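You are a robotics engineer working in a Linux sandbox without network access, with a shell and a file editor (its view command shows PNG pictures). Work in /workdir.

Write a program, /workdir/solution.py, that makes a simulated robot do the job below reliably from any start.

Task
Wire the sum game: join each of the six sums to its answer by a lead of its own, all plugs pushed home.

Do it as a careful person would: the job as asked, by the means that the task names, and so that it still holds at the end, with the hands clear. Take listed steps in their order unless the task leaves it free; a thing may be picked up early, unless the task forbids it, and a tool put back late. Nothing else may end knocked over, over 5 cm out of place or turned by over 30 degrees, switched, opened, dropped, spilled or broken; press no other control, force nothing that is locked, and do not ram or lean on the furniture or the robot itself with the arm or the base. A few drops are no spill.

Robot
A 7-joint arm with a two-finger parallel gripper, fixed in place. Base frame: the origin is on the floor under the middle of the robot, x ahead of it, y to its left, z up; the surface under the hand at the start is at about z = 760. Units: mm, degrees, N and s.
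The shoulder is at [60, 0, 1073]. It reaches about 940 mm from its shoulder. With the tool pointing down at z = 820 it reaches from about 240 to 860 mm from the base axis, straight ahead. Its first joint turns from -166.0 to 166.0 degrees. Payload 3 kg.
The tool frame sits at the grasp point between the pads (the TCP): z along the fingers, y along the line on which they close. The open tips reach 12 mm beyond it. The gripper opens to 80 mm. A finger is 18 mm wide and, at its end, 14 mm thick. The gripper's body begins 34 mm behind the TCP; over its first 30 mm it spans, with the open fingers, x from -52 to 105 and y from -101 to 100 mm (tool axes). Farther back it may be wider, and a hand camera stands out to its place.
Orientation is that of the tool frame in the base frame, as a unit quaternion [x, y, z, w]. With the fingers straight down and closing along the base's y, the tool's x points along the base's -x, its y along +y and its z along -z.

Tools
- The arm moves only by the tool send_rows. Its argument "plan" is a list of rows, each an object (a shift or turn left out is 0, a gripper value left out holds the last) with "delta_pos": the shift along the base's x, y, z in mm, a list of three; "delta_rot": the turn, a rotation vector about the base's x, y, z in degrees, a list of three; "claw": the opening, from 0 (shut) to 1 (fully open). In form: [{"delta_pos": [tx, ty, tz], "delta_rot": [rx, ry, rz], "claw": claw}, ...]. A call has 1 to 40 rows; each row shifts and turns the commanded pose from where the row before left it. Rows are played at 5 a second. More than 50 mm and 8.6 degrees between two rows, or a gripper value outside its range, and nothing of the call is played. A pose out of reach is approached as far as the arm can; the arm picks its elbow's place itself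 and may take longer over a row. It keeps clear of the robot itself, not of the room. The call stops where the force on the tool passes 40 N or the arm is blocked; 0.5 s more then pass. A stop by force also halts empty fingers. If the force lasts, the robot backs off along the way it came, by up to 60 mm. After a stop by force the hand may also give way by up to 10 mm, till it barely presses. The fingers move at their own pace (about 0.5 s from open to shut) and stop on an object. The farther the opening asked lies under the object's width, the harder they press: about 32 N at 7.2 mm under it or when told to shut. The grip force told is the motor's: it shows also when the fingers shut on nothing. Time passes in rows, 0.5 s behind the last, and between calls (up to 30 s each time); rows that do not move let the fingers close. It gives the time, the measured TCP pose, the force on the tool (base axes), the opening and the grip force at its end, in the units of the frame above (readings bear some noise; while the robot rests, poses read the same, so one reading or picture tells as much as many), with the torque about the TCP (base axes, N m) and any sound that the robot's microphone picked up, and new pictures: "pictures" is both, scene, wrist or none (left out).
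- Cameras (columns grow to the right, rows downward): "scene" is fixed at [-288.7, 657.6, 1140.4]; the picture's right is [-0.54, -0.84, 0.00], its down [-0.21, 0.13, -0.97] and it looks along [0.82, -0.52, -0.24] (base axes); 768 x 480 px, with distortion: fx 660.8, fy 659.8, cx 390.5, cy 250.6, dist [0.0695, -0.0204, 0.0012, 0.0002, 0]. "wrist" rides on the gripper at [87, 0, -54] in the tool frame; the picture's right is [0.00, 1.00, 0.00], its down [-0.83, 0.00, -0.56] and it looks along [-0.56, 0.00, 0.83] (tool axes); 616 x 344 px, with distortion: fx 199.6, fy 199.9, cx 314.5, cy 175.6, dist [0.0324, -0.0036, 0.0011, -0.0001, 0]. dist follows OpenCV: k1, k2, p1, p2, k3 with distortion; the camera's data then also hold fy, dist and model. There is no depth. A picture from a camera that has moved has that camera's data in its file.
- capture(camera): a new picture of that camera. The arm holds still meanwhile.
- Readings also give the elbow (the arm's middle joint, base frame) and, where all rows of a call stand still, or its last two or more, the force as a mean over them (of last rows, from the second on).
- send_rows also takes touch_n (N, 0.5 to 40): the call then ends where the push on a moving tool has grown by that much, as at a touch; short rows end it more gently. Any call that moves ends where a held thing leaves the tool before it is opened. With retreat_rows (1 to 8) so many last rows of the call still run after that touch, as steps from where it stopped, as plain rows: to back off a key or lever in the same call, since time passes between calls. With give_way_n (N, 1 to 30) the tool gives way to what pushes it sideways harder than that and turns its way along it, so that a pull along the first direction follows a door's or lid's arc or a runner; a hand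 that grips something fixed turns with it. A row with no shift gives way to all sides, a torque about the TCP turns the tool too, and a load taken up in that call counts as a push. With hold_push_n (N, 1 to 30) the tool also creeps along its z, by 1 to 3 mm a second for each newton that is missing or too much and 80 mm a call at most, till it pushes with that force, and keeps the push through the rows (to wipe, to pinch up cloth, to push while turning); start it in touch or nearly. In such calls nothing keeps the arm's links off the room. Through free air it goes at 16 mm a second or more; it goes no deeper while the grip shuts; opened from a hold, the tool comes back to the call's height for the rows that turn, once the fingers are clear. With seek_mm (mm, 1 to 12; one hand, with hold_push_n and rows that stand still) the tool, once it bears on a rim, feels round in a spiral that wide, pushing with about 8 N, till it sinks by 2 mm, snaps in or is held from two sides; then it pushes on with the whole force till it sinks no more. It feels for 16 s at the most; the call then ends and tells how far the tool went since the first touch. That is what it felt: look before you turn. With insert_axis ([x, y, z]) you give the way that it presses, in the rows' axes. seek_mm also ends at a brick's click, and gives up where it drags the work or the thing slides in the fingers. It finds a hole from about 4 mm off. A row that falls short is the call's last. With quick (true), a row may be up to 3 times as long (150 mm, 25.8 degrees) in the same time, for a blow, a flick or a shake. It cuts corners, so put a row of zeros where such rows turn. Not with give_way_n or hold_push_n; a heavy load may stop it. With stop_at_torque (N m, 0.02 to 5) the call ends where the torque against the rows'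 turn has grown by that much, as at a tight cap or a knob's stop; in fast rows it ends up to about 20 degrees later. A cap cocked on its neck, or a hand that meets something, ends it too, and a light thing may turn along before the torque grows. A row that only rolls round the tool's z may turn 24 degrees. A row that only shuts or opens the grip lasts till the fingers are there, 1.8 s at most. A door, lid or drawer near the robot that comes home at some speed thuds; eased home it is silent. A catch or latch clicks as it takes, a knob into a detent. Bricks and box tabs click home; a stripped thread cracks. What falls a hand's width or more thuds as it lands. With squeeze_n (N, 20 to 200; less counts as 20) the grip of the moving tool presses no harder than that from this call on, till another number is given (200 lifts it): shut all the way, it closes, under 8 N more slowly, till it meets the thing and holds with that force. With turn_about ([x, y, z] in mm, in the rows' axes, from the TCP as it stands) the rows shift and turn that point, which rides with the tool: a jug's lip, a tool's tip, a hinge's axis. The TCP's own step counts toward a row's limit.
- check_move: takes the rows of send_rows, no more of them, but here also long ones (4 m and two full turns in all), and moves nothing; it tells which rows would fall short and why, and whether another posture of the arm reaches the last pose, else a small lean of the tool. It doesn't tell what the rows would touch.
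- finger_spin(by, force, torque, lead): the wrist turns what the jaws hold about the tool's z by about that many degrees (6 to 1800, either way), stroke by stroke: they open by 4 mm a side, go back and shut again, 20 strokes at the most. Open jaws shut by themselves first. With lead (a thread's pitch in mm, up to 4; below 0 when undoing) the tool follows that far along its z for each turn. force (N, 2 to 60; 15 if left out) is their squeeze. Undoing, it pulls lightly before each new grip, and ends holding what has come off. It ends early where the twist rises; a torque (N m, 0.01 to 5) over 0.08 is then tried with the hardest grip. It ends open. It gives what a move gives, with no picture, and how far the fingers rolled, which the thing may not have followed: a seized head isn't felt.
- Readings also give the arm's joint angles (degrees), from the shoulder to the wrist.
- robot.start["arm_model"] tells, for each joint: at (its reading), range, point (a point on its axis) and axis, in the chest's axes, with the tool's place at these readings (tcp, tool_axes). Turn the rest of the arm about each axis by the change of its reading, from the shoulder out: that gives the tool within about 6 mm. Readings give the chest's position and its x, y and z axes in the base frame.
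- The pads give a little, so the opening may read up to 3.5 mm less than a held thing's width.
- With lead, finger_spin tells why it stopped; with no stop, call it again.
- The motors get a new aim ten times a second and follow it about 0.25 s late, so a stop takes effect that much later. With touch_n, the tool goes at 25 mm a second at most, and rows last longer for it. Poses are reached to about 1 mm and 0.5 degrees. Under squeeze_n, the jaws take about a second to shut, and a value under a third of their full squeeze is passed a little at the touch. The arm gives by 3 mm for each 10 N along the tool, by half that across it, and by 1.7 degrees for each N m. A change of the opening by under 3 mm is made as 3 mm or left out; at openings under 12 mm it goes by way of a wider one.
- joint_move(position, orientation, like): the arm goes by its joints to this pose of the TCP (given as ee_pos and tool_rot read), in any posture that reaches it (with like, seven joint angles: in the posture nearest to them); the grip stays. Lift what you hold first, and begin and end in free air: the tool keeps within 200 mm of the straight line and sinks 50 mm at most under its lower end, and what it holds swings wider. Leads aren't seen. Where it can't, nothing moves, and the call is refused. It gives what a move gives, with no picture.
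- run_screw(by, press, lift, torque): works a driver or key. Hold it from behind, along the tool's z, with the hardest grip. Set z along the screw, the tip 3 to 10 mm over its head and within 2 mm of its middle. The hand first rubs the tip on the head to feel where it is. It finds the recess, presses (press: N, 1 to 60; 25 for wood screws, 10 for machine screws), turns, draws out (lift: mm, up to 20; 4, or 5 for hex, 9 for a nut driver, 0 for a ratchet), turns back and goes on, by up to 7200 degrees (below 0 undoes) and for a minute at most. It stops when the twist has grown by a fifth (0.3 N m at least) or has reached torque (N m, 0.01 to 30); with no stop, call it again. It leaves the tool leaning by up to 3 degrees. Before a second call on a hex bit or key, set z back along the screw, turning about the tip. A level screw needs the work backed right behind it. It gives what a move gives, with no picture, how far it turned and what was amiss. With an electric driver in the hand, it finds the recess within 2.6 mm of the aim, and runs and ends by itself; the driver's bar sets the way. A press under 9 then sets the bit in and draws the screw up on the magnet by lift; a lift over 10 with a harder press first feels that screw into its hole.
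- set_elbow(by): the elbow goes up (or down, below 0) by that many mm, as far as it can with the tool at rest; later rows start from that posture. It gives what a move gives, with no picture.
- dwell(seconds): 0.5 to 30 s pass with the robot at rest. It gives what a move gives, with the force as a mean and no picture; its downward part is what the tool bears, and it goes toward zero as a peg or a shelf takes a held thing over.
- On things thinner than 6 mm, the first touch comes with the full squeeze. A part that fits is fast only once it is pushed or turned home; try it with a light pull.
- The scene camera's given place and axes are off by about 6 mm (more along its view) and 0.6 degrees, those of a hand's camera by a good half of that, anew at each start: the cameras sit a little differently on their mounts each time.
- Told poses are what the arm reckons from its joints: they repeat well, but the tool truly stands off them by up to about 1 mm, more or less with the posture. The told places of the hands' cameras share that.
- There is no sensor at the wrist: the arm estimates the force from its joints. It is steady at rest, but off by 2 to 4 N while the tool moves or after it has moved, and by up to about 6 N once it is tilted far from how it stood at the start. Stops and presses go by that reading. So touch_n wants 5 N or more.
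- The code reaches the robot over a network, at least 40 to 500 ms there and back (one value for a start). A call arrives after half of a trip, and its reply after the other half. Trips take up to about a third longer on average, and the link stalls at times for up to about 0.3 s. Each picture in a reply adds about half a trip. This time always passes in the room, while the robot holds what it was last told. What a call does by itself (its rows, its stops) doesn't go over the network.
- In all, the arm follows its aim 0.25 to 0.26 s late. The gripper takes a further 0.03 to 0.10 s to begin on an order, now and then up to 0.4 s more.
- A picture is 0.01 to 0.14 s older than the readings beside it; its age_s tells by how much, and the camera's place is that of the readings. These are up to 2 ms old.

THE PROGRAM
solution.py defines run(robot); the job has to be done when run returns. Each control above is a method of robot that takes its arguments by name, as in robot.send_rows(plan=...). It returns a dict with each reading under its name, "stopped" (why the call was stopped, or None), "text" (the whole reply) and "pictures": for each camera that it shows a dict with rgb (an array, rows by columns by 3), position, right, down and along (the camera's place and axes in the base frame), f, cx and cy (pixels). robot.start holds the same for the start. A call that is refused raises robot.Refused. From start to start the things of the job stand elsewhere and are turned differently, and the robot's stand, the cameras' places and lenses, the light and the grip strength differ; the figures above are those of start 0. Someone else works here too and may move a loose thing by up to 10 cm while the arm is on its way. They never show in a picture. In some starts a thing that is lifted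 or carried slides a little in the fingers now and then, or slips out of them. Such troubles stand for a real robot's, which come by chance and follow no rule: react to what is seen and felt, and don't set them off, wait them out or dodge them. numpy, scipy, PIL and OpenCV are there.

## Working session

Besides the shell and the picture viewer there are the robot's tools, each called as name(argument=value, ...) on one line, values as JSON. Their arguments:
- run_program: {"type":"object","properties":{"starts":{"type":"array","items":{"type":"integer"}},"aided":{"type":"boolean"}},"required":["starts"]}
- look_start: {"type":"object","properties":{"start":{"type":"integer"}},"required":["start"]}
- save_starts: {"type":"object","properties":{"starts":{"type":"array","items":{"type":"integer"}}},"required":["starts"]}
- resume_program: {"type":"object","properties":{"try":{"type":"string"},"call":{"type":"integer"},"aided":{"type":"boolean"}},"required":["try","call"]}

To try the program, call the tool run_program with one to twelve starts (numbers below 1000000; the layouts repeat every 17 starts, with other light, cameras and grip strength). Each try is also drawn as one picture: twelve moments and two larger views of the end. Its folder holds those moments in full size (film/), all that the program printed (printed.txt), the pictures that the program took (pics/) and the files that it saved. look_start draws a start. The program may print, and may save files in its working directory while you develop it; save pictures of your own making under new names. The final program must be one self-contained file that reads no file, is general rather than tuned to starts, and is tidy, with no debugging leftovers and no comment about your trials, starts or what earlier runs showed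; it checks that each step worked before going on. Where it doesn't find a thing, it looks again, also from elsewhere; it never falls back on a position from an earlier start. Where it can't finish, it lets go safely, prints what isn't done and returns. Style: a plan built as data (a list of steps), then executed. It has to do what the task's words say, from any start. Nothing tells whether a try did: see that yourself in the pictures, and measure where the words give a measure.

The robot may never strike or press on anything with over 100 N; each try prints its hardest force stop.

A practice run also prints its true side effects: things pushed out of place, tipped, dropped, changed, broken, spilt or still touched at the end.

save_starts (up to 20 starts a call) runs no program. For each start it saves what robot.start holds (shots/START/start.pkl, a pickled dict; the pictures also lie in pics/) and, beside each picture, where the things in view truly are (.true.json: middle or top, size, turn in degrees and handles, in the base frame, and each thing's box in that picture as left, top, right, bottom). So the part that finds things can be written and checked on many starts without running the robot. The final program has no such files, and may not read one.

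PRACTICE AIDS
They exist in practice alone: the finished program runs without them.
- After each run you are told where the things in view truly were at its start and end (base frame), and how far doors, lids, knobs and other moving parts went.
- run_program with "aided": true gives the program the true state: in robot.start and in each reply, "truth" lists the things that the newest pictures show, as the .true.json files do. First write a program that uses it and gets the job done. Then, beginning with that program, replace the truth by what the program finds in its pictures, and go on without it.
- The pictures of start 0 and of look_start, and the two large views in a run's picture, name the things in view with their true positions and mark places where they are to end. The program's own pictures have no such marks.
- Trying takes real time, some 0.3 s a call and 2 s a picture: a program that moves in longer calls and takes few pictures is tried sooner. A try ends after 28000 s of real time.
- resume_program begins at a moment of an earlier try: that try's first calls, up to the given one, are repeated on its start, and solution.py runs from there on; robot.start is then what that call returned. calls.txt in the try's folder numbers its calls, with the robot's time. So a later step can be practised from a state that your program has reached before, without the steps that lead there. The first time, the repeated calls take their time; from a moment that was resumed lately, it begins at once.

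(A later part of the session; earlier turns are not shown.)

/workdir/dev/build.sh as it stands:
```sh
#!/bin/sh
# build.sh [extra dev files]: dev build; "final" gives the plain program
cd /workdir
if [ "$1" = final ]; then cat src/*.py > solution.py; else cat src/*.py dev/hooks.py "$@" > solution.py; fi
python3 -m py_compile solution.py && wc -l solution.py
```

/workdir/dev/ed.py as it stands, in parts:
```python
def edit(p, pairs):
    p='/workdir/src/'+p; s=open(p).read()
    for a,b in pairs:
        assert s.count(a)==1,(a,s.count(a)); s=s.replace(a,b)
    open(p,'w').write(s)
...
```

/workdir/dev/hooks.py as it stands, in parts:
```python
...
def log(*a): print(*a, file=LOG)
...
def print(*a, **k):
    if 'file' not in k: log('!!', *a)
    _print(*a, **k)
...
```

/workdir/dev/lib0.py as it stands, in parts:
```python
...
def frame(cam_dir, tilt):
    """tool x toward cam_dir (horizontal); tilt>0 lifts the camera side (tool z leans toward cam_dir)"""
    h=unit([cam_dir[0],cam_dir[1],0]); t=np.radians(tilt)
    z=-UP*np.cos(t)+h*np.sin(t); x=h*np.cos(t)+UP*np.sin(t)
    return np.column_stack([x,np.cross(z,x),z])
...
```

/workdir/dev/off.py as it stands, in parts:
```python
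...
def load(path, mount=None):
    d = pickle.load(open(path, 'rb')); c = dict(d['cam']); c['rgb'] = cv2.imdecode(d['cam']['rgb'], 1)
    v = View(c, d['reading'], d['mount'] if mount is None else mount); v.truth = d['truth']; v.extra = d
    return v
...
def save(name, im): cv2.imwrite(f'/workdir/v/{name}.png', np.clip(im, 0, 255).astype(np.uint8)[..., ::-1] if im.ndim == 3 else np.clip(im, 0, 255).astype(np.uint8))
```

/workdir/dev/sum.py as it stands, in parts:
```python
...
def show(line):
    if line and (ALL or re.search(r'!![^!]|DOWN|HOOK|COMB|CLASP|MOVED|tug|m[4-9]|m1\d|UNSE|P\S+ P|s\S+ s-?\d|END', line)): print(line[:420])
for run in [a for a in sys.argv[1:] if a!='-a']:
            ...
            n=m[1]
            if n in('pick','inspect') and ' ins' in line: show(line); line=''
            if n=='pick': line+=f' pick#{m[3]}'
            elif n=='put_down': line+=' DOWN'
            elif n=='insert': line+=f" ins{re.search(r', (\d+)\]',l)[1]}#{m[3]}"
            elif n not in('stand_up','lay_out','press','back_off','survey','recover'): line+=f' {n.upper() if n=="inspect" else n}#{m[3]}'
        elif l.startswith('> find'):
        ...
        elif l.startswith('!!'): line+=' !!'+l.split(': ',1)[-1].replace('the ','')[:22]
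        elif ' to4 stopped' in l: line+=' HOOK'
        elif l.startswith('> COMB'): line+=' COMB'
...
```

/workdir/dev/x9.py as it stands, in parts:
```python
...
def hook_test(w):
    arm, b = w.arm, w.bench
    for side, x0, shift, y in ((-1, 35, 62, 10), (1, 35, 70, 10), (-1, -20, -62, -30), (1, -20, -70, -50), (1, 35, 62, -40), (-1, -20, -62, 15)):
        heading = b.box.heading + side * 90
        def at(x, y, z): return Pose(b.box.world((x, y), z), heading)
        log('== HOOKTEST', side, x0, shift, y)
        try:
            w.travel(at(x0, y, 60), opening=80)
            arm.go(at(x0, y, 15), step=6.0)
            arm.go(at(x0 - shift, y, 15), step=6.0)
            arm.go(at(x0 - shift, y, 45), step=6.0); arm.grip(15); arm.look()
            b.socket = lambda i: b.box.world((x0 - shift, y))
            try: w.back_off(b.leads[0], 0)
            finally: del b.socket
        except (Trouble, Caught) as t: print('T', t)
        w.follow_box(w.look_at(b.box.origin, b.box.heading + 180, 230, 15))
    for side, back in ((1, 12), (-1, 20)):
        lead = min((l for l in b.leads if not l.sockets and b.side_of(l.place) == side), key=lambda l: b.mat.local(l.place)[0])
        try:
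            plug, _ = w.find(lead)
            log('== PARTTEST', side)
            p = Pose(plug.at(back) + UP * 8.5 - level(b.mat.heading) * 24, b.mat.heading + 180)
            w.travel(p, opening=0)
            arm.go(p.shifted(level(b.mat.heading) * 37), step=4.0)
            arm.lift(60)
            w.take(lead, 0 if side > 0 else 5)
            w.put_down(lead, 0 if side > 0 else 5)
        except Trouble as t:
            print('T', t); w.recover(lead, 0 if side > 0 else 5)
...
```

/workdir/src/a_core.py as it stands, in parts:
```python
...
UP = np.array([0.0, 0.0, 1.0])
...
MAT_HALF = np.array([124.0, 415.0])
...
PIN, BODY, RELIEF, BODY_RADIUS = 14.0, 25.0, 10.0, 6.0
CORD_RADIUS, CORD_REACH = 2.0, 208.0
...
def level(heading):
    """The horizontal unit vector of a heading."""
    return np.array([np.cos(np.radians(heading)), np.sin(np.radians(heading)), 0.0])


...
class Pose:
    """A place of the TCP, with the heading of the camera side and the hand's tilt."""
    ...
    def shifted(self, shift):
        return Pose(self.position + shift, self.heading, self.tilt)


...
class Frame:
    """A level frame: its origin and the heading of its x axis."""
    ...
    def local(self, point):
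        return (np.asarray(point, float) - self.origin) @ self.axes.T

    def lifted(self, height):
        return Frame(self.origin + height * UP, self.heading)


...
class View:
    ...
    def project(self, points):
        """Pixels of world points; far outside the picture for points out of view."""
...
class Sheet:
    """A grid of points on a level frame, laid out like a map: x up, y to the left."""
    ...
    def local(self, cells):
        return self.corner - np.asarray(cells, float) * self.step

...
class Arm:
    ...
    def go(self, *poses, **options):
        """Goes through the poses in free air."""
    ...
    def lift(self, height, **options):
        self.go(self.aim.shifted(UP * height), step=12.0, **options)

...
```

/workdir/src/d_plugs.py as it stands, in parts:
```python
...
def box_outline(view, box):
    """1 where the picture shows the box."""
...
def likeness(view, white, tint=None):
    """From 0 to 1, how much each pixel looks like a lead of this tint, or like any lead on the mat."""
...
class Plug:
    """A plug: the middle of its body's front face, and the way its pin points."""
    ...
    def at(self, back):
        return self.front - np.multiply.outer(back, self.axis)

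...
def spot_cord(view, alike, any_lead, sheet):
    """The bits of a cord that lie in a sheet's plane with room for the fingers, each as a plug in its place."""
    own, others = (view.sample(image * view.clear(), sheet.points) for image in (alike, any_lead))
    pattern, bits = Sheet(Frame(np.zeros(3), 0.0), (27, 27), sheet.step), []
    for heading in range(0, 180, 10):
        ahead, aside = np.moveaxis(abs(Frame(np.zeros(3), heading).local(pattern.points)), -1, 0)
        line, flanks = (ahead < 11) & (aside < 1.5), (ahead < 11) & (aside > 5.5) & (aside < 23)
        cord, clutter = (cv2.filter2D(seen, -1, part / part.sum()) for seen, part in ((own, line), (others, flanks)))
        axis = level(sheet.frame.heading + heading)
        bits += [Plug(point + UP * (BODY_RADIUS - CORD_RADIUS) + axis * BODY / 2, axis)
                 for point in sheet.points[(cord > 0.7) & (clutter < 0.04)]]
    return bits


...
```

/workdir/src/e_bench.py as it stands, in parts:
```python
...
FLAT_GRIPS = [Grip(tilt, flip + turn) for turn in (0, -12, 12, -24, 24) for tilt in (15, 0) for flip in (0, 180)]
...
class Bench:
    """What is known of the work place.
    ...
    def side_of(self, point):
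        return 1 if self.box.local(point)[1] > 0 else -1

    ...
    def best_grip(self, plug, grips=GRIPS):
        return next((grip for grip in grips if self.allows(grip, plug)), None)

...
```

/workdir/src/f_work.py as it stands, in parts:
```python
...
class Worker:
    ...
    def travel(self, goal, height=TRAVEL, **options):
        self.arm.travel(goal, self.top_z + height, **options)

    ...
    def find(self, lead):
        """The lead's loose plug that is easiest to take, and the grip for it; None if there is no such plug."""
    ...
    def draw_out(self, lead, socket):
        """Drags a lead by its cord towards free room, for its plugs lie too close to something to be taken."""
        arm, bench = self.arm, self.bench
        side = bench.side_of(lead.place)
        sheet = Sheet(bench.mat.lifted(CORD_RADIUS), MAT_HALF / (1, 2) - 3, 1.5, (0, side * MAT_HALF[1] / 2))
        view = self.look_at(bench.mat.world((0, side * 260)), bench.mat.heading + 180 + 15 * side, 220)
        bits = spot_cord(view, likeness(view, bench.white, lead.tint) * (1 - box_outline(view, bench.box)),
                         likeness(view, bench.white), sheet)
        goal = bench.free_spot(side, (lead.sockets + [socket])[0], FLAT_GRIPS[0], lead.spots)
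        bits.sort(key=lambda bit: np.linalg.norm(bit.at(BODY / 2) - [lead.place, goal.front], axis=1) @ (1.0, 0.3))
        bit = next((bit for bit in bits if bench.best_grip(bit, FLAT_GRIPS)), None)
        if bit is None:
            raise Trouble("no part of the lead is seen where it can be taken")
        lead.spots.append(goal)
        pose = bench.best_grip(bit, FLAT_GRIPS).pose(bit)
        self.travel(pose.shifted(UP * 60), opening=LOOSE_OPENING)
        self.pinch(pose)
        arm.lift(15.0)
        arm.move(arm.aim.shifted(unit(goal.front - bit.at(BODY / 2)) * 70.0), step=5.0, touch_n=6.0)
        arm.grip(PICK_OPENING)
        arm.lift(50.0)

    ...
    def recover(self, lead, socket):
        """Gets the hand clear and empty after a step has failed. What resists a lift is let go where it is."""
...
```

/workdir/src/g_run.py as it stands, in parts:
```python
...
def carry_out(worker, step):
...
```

```bash
cd /workdir; sed -i "s/' to4 stopped'/' to6 stopped'/; s/n in('pick','inspect') and/n in('take','inspect') and/; s/if n=='pick': line+=f' pick#{m\[3\]}'/if n=='take': line+=f' take#{m[3]}'/; s/elif n not in('stand_up',/elif n not in('pick','stand_up',/; s/DOWN|HOOK/DOWN|draw|HOOK/" dev/sum.py
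cat > /tmp/t.py <<'EOF'
exec(open('/workdir/dev/off.py').read())
import time
T=[]
for run,n,lead in (('034_start209',50,None),('034_start209',54,None),('034_start206',51,None),('034_start206',57,'k'),('033_start107',48,None),('033_start107',40,None)):
    v=load(f'/workdir/runs/{run}/v{n:03d}.pkl'); st=v.extra['state']
    b=Bench(Frame(*st['box']),None,Frame(*st['mat']),st['white'])
    tint,place,_=st['leads'][st['lead']]
    if lead: tint,place,_=min(st['leads'],key=lambda l:np.linalg.norm(l[0]))
    side=b.side_of(place)
    sheet = Sheet(b.mat.lifted(CORD_RADIUS), MAT_HALF / (1, 2) - 3, 1.5, (0, side * MAT_HALF[1] / 2))
    t=time.time()
    bits = spot_cord(v, likeness(v, b.white, tint) * (1 - box_outline(v, b.box)), likeness(v, b.white), sheet)
    t1=time.time(); ok=[x for x in bits if b.best_grip(x,FLAT_GRIPS)]
    print(run,n,len(bits),len(ok),t1-t,time.time()-t1)
    im=v.rgb.copy()
    for x in bits: cv2.circle(im,tuple(map(int,v.project(x.at(BODY/2)-UP*4).round())),1,(255,255,0),-1)
    for x in ok: cv2.circle(im,tuple(map(int,v.project(x.at(BODY/2)-UP*4).round())),1,(0,255,255),-1)
    T.append(im)
save('a',np.vstack([np.hstack(T[:3]),np.hstack(T[3:])]))
EOF
python3 /tmp/t.py
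```

```text
034_start209 50 39 39 0.13090944290161133 0.015323638916015625
034_start209 54 7 7 0.12069845199584961 0.0018732547760009766
034_start206 51 150 150 0.1210329532623291 0.06431150436401367
034_start206 57 644 481 0.12336444854736328 1.1682181358337402
033_start107 48 48 8 0.13353610038757324 0.07786726951599121
033_start107 40 97 97 0.13762879371643066 0.02303171157836914
```

View /workdir/v/a.png

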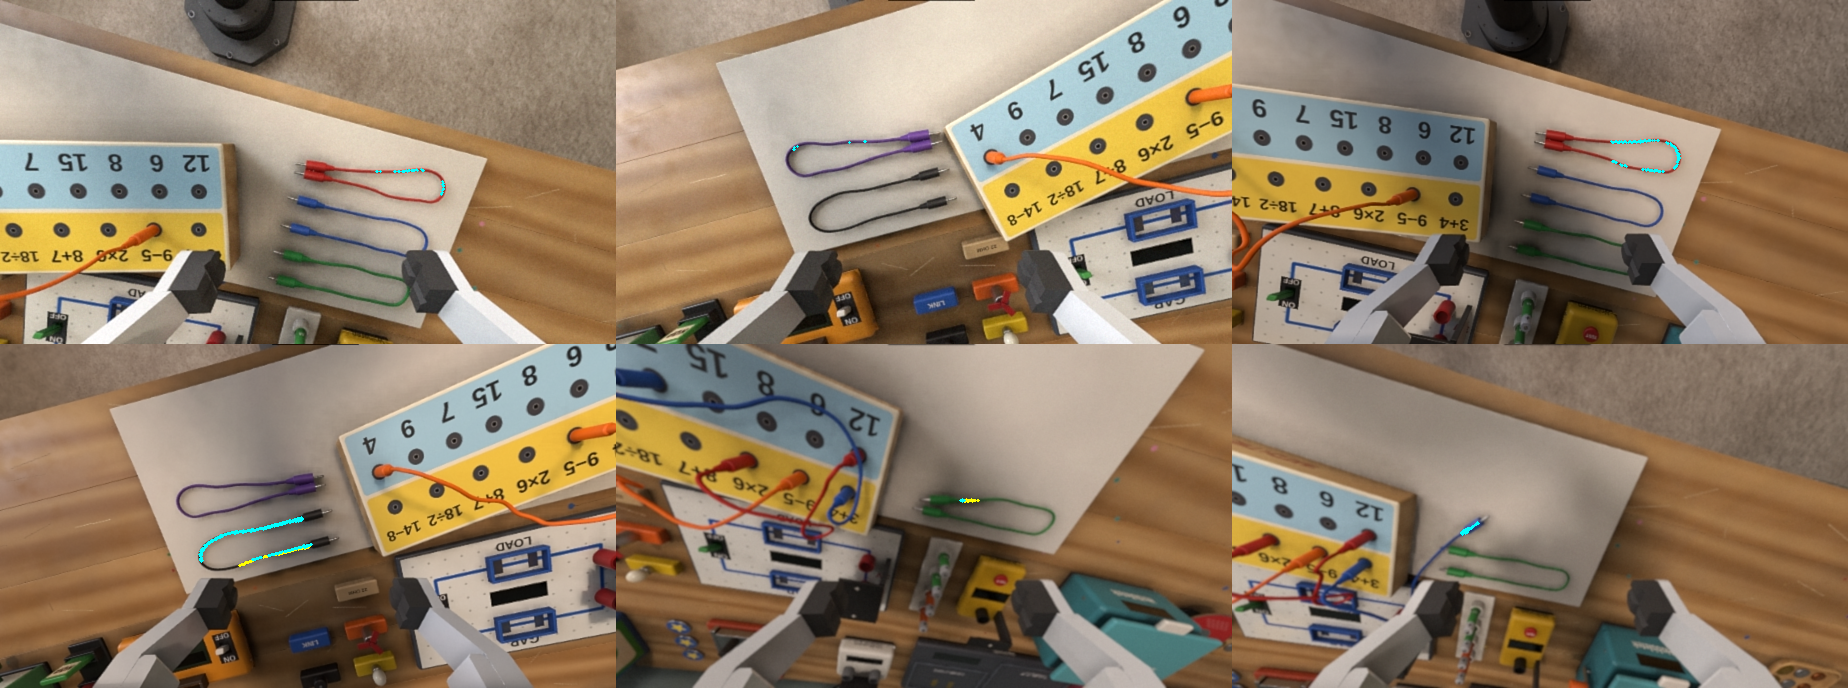

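```bash
cd /workdir; cat > /tmp/p.py <<'EOF'
exec(open('/workdir/dev/ed.py').read())
edit('d_plugs.py', [('''        axis = level(sheet.frame.heading + heading)
        bits += [Plug(point + UP * (BODY_RADIUS - CORD_RADIUS) + axis * BODY / 2, axis)
                 for point in sheet.points[(cord > 0.7) & (clutter < 0.04)]]
''','''        axis, free = level(sheet.frame.heading + heading), (cord > 0.35) & (clutter < 0.04)
        bits += [Plug(point + UP * (BODY_RADIUS - CORD_RADIUS) + axis * BODY / 2, axis, score)
                 for point, score in zip(sheet.points[free], cord[free])]
''')])
edit('f_work.py', [('''        bits.sort(key=lambda bit: np.linalg.norm(bit.at(BODY / 2) - [lead.place, goal.front], axis=1) @ (1.0, 0.3))
''','''        bits.sort(key=lambda bit: np.linalg.norm(bit.at(BODY / 2) - [lead.place, goal.front], axis=1) @ (1.0, 0.3)
                  - 80 * bit.score)
''')])
EOF
python3 /tmp/p.py; python3 /tmp/t.py
cat > dev/x10.py <<'EOF'

def part_test(w, plan):
    arm, b = w.arm, w.bench
    for side, back, n in ((1, 12, 0), (-1, 20, 0)):
        lead = sorted((l for l in b.leads if b.side_of(l.place) == side), key=lambda l: b.mat.local(l.place)[0])[n]
        try:
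            plug, _ = w.find(lead)
            log('== PARTTEST', side)
            p = Pose(plug.at(back) + UP * 8.5 - level(b.mat.heading) * 24, b.mat.heading + 180)
            w.travel(p, opening=0)
            arm.go(p.shifted(level(b.mat.heading) * (37 if side > 0 else 62)), step=4.0)
            arm.lift(60)
            for step in plan:
                if step.lead is lead: carry_out(w, step)
        except Trouble as t:
            print('T', t); w.recover(lead, 0 if side > 0 else 5)
    return False
execute = part_test
EOF
dev/build.sh dev/x10.py
```

```text
034_start209 50 1370 1367 0.14243316650390625 0.5932073593139648
034_start209 54 999 999 0.13895940780639648 0.3084590435028076
034_start206 51 1687 1685 0.14882564544677734 0.7002224922180176
034_start206 57 3541 3011 0.15068769454956055 6.0181872844696045
033_start107 48 968 145 0.1260826587677002 1.372006893157959
033_start107 40 346 345 0.13324928283691406 0.08710050582885742
1778 solution.py
```

run_program(starts=[107,217,206])

```text
start 107: the program ran to its end; ended at 680 s after 387 calls; force stops 0; side effects: none; picture: runs/035_start107/film.png
truly, at the start (base frame, mm): red lead middle [508.0, 565.0, 772.0]; red plug middle [489.0, 466.0, 775.0], turned 76.0 degrees; red plug middle [527.0, 466.0, 775.0], turned 172.0 degrees; blue lead middle [583.0, 565.0, 772.0]; blue plug middle [565.0, 466.0, 775.0], turned 155.0 degrees; blue plug middle [603.0, 466.0, 775.0], turned 107.0 degrees; green lead middle [660.0, 565.0, 772.0]; green plug middle [641.0, 466.0, 775.0], turned 12.0 degrees; green plug middle [679.0, 466.0, 775.0], turned 170.0 degrees; orange lead middle [508.0, -65.0, 772.0]; orange plug middle [489.0, 35.0, 775.0], turned 155.0 degrees; orange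 plug middle [527.0, 35.0, 775.0], turned 11.0 degrees; purple lead middle [584.0, -65.0, 772.0]; purple plug middle [565.0, 35.0, 775.0], turned 156.0 degrees; purple plug middle [603.0, 35.0, 775.0], turned 11.0 degrees; black lead middle [660.0, -64.0, 772.0]
truly, at the end (base frame, mm): red lead middle [652.0, 336.0, 841.0]; red plug middle [593.0, 376.0, 816.0], turned -64.0 degrees; red plug middle [637.0, 275.0, 816.0], turned 61.0 degrees; blue lead middle [583.0, 565.0, 772.0]; blue plug middle [565.0, 466.0, 775.0], turned 151.0 degrees; blue plug middle [603.0, 466.0, 775.0], turned 135.0 degrees; green lead middle [660.0, 565.0, 772.0]; green plug middle [641.0, 466.0, 775.0], turned 22.0 degrees; green plug middle [679.0, 466.0, 775.0], turned 166.0 degrees; orange lead middle [640.0, 219.0, 857.0]; orange plug middle [593.0, 125.0, 816.0], turned -82.0 degrees; orange plug middle [637.0, 324.0, 816.0], turned 160.0 degrees; purple lead middle [584.0, -65.0, 772.0]; purple plug middle [569.0, 34.0, 775.0], turned 165.0 degrees; purple plug middle [603.0, 35.0, 775.0], turned 141.0 degrees; black lead middle [660.0, -64.0, 772.0]
Not done: the first plug for 3+4=7, the second plug for 3+4=7, the first plug for 14-8=6, the second plug for 14-8=6, the first plug for 18/2=9, the second plug for 18/2=9, the first plug for 8+7=15, the second plug for 8+7=15, the last look at the plugs.

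start 217: the program ran to its end; ended at 828 s after 471 calls; force stops 0; side effects: none; picture: runs/035_start217/film.png
truly, at the start (base frame, mm): red lead middle [101.0, 688.0, 772.0]; red plug middle [158.0, 604.0, 775.0], turned 121.0 degrees; red plug middle [185.0, 631.0, 775.0], turned -143.0 degrees; blue lead middle [155.0, 741.0, 772.0]; blue plug middle [212.0, 658.0, 775.0], turned -160.0 degrees; blue plug middle [239.0, 685.0, 775.0], turned 152.0 degrees; green lead middle [209.0, 795.0, 772.0]; green plug middle [266.0, 712.0, 775.0], turned 57.0 degrees; green plug middle [292.0, 739.0, 775.0], turned -145.0 degrees; orange lead middle [546.0, 243.0, 772.0]; orange plug middle [463.0, 299.0, 775.0], turned -160.0 degrees; orange plug middle [490.0, 326.0, 775.0], turned 56.0 degrees; purple lead middle [600.0, 296.0, 772.0]; purple plug middle [517.0, 353.0, 775.0], turned -159.0 degrees; purple plug middle [543.0, 380.0, 775.0], turned 56.0 degrees; black lead middle [654.0, 350.0, 772.0]
truly, at the end (base frame, mm): red lead middle [369.0, 631.0, 841.0]; red plug middle [398.0, 574.0, 816.0], turned 167.0 degrees; red plug middle [295.0, 614.0, 816.0], turned -76.0 degrees; blue lead middle [155.0, 742.0, 772.0]; blue plug middle [214.0, 662.0, 775.0], turned -142.0 degrees; blue plug middle [239.0, 685.0, 775.0], turned 83.0 degrees; green lead middle [209.0, 795.0, 772.0]; green plug middle [266.0, 712.0, 775.0], turned 57.0 degrees; green plug middle [292.0, 739.0, 775.0], turned -145.0 degrees; orange lead middle [442.0, 536.0, 871.0]; orange plug middle [364.0, 609.0, 816.0], turned 130.0 degrees; orange plug middle [474.0, 437.0, 816.0], turned -34.0 degrees; purple lead middle [595.0, 290.0, 772.0]; purple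 plug middle [516.0, 356.0, 775.0], turned -142.0 degrees; purple plug middle [542.0, 371.0, 775.0], turned -138.0 degrees; black lead middle [654.0, 350.0, 772.0]
the first plug for 2*6=12: the fingers did not get hold of the lead
the first plug for 2*6=12: the arm was stopped: stopped in row 6: the held thing left the tool; the commanded pose is now the measured one
Not done: the first plug for 3+4=7, the second plug for 3+4=7, the first plug for 14-8=6, the second plug for 14-8=6, the first plug for 18/2=9, the second plug for 18/2=9, the first plug for 8+7=15, the second plug for 8+7=15, the last look at the plugs.

start 206: the program ran to its end; ended at 722 s after 386 calls; force stops 0; side effects: none; picture: runs/035_start206/film.png
truly, at the start (base frame, mm): red lead middle [50.0, 584.0, 772.0]; red plug middle [108.0, 501.0, 775.0], turned 150.0 degrees; red plug middle [135.0, 528.0, 775.0], turned -144.0 degrees; blue lead middle [104.0, 639.0, 772.0]; blue plug middle [161.0, 556.0, 775.0], turned -157.0 degrees; blue plug middle [188.0, 583.0, 775.0], turned 127.0 degrees; green lead middle [157.0, 693.0, 772.0]; green plug middle [215.0, 610.0, 775.0], turned 61.0 degrees; green plug middle [241.0, 637.0, 775.0], turned -146.0 degrees; orange lead middle [499.0, 143.0, 772.0]; orange plug middle [415.0, 199.0, 775.0], turned -168.0 degrees; orange plug middle [442.0, 226.0, 775.0], turned 58.0 degrees; purple lead middle [553.0, 197.0, 772.0]; purple plug middle [469.0, 253.0, 775.0], turned -168.0 degrees; purple plug middle [495.0, 280.0, 775.0], turned 58.0 degrees; black lead middle [606.0, 251.0, 772.0]
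truly, at the end (base frame, mm): red lead middle [319.0, 529.0, 841.0]; red plug middle [348.0, 473.0, 816.0], turned 169.0 degrees; red plug middle [245.0, 513.0, 816.0], turned -45.0 degrees; blue lead middle [104.0, 638.0, 772.0]; blue plug middle [161.0, 555.0, 775.0], turned -174.0 degrees; blue plug middle [189.0, 582.0, 775.0], turned 108.0 degrees; green lead middle [157.0, 693.0, 772.0]; green plug middle [215.0, 610.0, 775.0], turned 65.0 degrees; green plug middle [241.0, 637.0, 775.0], turned -151.0 degrees; orange lead middle [389.0, 436.0, 859.0]; orange plug middle [424.0, 336.0, 816.0], turned -36.0 degrees; orange plug middle [313.0, 508.0, 816.0], turned -138.0 degrees; purple lead middle [553.0, 198.0, 772.0]; purple plug middle [471.0, 257.0, 775.0], turned 67.0 degrees; purple plug middle [495.0, 280.0, 775.0], turned 72.0 degrees; black lead middle [606.0, 251.0, 772.0]
the first plug for 9-5=4: there is no room to take the plug
Not done: the first plug for 3+4=7, the second plug for 3+4=7, the first plug for 14-8=6, the second plug for 14-8=6, the first plug for 18/2=9, the second plug for 18/2=9, the first plug for 8+7=15, the second plug for 8+7=15, the last look at the plugs.
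```

```bash
cd /workdir; python3 dev/sum.py -a $(cd runs; ls -d 035_*) | cut -c1-400; grep -A14 "== draw_out" runs/035_start217/log.txt | sed 's/ q\[[^]]*\]//' | cut -c1-130 | head -50; grep -A5 "== draw_out" runs/035_start107/log.txt | grep pic;  grep -A5 "== draw_out" runs/035_start206/log.txt | grep pic
```

```text
--- 035_start107
(-126,206,-90 g45/0) take#37(-92,205,-76 g45/0) DOWN(-128,335,108 g45/8) DOWN draw_out#87(-118,308,131 g45/-16) ins6#123 a0.0 m0 s1.7 P1.1
 take#163(-129,309,156 g45/-8) ins2#184 a0.0 m1 s0.9 P0.8(-126,-206,90 g45/0)
 take#234 draw_out#249(-114,-178,64 g45/0) ins12#285 a0.0 m0 s-5.8 P0.9
 take#324(-93,-306,-144 g40/0) ins1#345 a0.0 m0 s-4.8 P1.2 !!first plug for 3+4=7, 
   
--- 035_start206
(-126,206,-90 g45/0) take#37 draw_out#52 draw_out#79(-93,266,-92 g45/0) ins6#115 a0.0 m0 s-6.1 P0.5
 take#156(-46,284,143 g40/0) ins2#178 a0.0 m0 s-2.3 P0.3(-126,-206,90 g45/0)
 take#225 draw_out#240(-104,-259,74 g35/-24) !!there is no room to ta take#260(-104,-258,75 g35/-24) ins12#287 a0.0 m0 s-2.5 P1.4
 take#327(-92,-290,-147 g40/0) ins1#348 a0.0 m0 s-1.7 P1.0 !!first plug for 3+4=7, 
   
--- 035_start217
(-126,206,-91 g45/0) take#37(-95,205,-80 g45/0) !!fingers did not get ho take#54(-96,204,-78 g45/24) DOWN !!arm was stopped: stopp take#69 draw_out#84(-91,229,-54 g45/24) ins6#120 a0.0 m0 s0.9 P0.7
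 take#162(-65,293,147 g40/-8) ins2#183 a0.0 m0 s-3.8 P0.3(-126,-206,90 g45/0)
 take#231 draw_out#246 draw_out#273(-74,-264,84 g45/-24) ins12#309 a0.0 m0 s0.2 P0.3
 take#349(-87,-332,-122 g40/0) DOWN(-127,-307,-133 g45/0) ins1#386 a0.0 m5x a0.0 m6 s-1.8 P0.3 !!first plug for 3+4=7, 
   
== draw_out [Lead3[ 1.1 -0. ], 6] #84
   #85 t157 n9 dz-29.9 p[202.4, 714.1, 913.2] F[-0.4, 0.5, 0.3] w79.7   
   #87 pic v021
  > free_spot Plug([-95.6 327. ] z-29.5 h115 s0.00)
   #88 t163 n10 dz-70.0 p[163.0, 614.7, 843.7] F[-1.3, 0.1, -0.6] w14.7   
   #89 t164 n5 dz-52.0 p[163.2, 614.3, 791.8] F[0.7, 0.8, 0.1] w14.7   
   #90 t165 n1 dz-2.1 p[163.0, 614.3, 789.8] F[-1.0, 2.0, -0.5] w14.7   
   #91 t168 n7 dz-9.2 p[162.7, 614.2, 783.7] F[-0.9, 0.7, -1.2] w14.7 to7 stopped in row 7: the force on the tool changed by as mu
   #92 t169 n2 dz0.0 p[162.6, 614.2, 783.7] F[-0.9, 1.4, -1.9] w5.4 sq20  
   #93 t170 n2 dz15.0 p[162.7, 614.1, 798.8] F[-1.3, 0.0, -3.4] w5.4   
   #94 t174 n15 dz0.0 p[123.9, 672.2, 798.4] F[-1.2, 1.0, -1.4] w5.4 to6  
   #95 t176 n2 dz0.0 p[123.7, 672.2, 798.4] F[-1.1, 0.6, -0.5] w24.3   
   #96 t177 n5 dz50.0 p[123.5, 671.8, 848.4] F[-1.3, -0.9, -2.6] w24.3   
   #97 t180 n9 dz101.4 p[217.2, 666.1, 949.4] F[-1.5, -0.1, 0.9] w79.7   
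   #99 pic v022
--
== draw_out [Lead1[ 0.7 -0.7], 12] #246
   #247 t446 n12 dz-40.1 p[610.9, 357.9, 904.3] F[-0.1, -1.3, -1.0] w80.0   
   #249 pic v040
  > free_spot Plug([-120.7 -333. ] z-29.5 h-115 s0.00)
   #250 t453 n19 dz-60.5 p[535.1, 270.4, 842.8] F[-0.9, -0.9, -2.1] w15.0   
   #251 t455 n5 dz-51.6 p[534.5, 270.2, 791.9] F[-0.6, -1.5, -2.3] w15.0   
   #252 t456 n1 dz-2.1 p[534.4, 270.1, 789.5] F[-1.7, -0.4, -1.6] w15.0   
   #253 t458 n6 dz-8.9 p[533.8, 270.7, 783.8] F[-0.7, -0.9, -0.9] w15.0 to7 stopped in row 6: the force on the tool changed by as 
   #254 t460 n2 dz0.0 p[533.8, 270.7, 783.8] F[-0.5, -0.9, -1.6] w2.6 sq20  
   #255 t461 n2 dz15.0 p[534.1, 269.9, 798.4] F[-1.8, 1.0, -0.5] w2.6   
   #256 t464 n14 dz0.0 p[556.0, 203.3, 798.2] F[-1.7, 0.1, -2.7] w2.6 to6  
   #257 t466 n2 dz0.0 p[556.1, 203.4, 798.2] F[-1.8, 0.2, -2.8] w23.7   
   #258 t467 n5 dz50.0 p[556.1, 202.9, 848.0] F[1.1, -0.4, -2.5] w23.7   
   #259 t472 n18 dz101.7 p[532.5, 360.6, 950.0] F[-0.6, -0.4, -1.2] w79.7   
   #261 pic v041
--
== draw_out [Lead1[ 0.7 -0.7], 12] #273
   #274 t498 n12 dz-40.0 p[610.9, 357.2, 903.4] F[-2.2, -4.1, -0.5] w79.7   
   #276 pic v046
  > free_spot Plug([   4.3 -333.1] z-29.5 h-90 s0.00)
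   #277 t506 n19 dz-60.1 p[528.5, 249.9, 843.0] F[-1.0, -1.1, -1.7] w15.0   
   #278 t507 n5 dz-51.7 p[528.5, 249.9, 791.6] F[-1.1, -1.6, -2.0] w15.0   
   #279 t508 n1 dz-2.0 p[529.4, 250.3, 790.2] F[-1.5, -1.5, -1.4] w15.0   
   #280 t510 n7 dz-9.6 p[529.4, 249.7, 783.4] F[-1.3, -0.9, -1.8] w14.7 to7 stopped in row 6: the force on the tool changed by as 
   #281 t512 n2 dz0.0 p[529.4, 249.8, 783.4] F[-1.2, -0.6, -2.2] w6.1 sq20  
   #282 t513 n2 dz15.0 p[529.0, 250.0, 798.6] F[-1.3, 1.5, -1.5] w6.1   
   #283 t516 n14 dz0.0 p[592.0, 282.2, 798.5] F[-0.5, 0.4, -1.6] w6.1 to6  
   #284 t518 n2 dz0.0 p[591.8, 282.1, 798.2] F[-0.7, -0.2, -1.2] w24.0   
   #285 t519 n5 dz50.0 p[591.9, 281.7, 848.3] F[-1.2, 1.9, -1.9] w24.0   
   #286 t524 n18 dz101.6 p[532.3, 361.4, 949.6] F[-0.2, -2.0, -0.2] w79.7   
   #288 pic v047
   #90 pic v021
   #252 pic v040
   #55 pic v016
   #82 pic v022
   #243 pic v041
```

```bash
cd /workdir; dev/build.sh
```

```text
1760 solution.py
```

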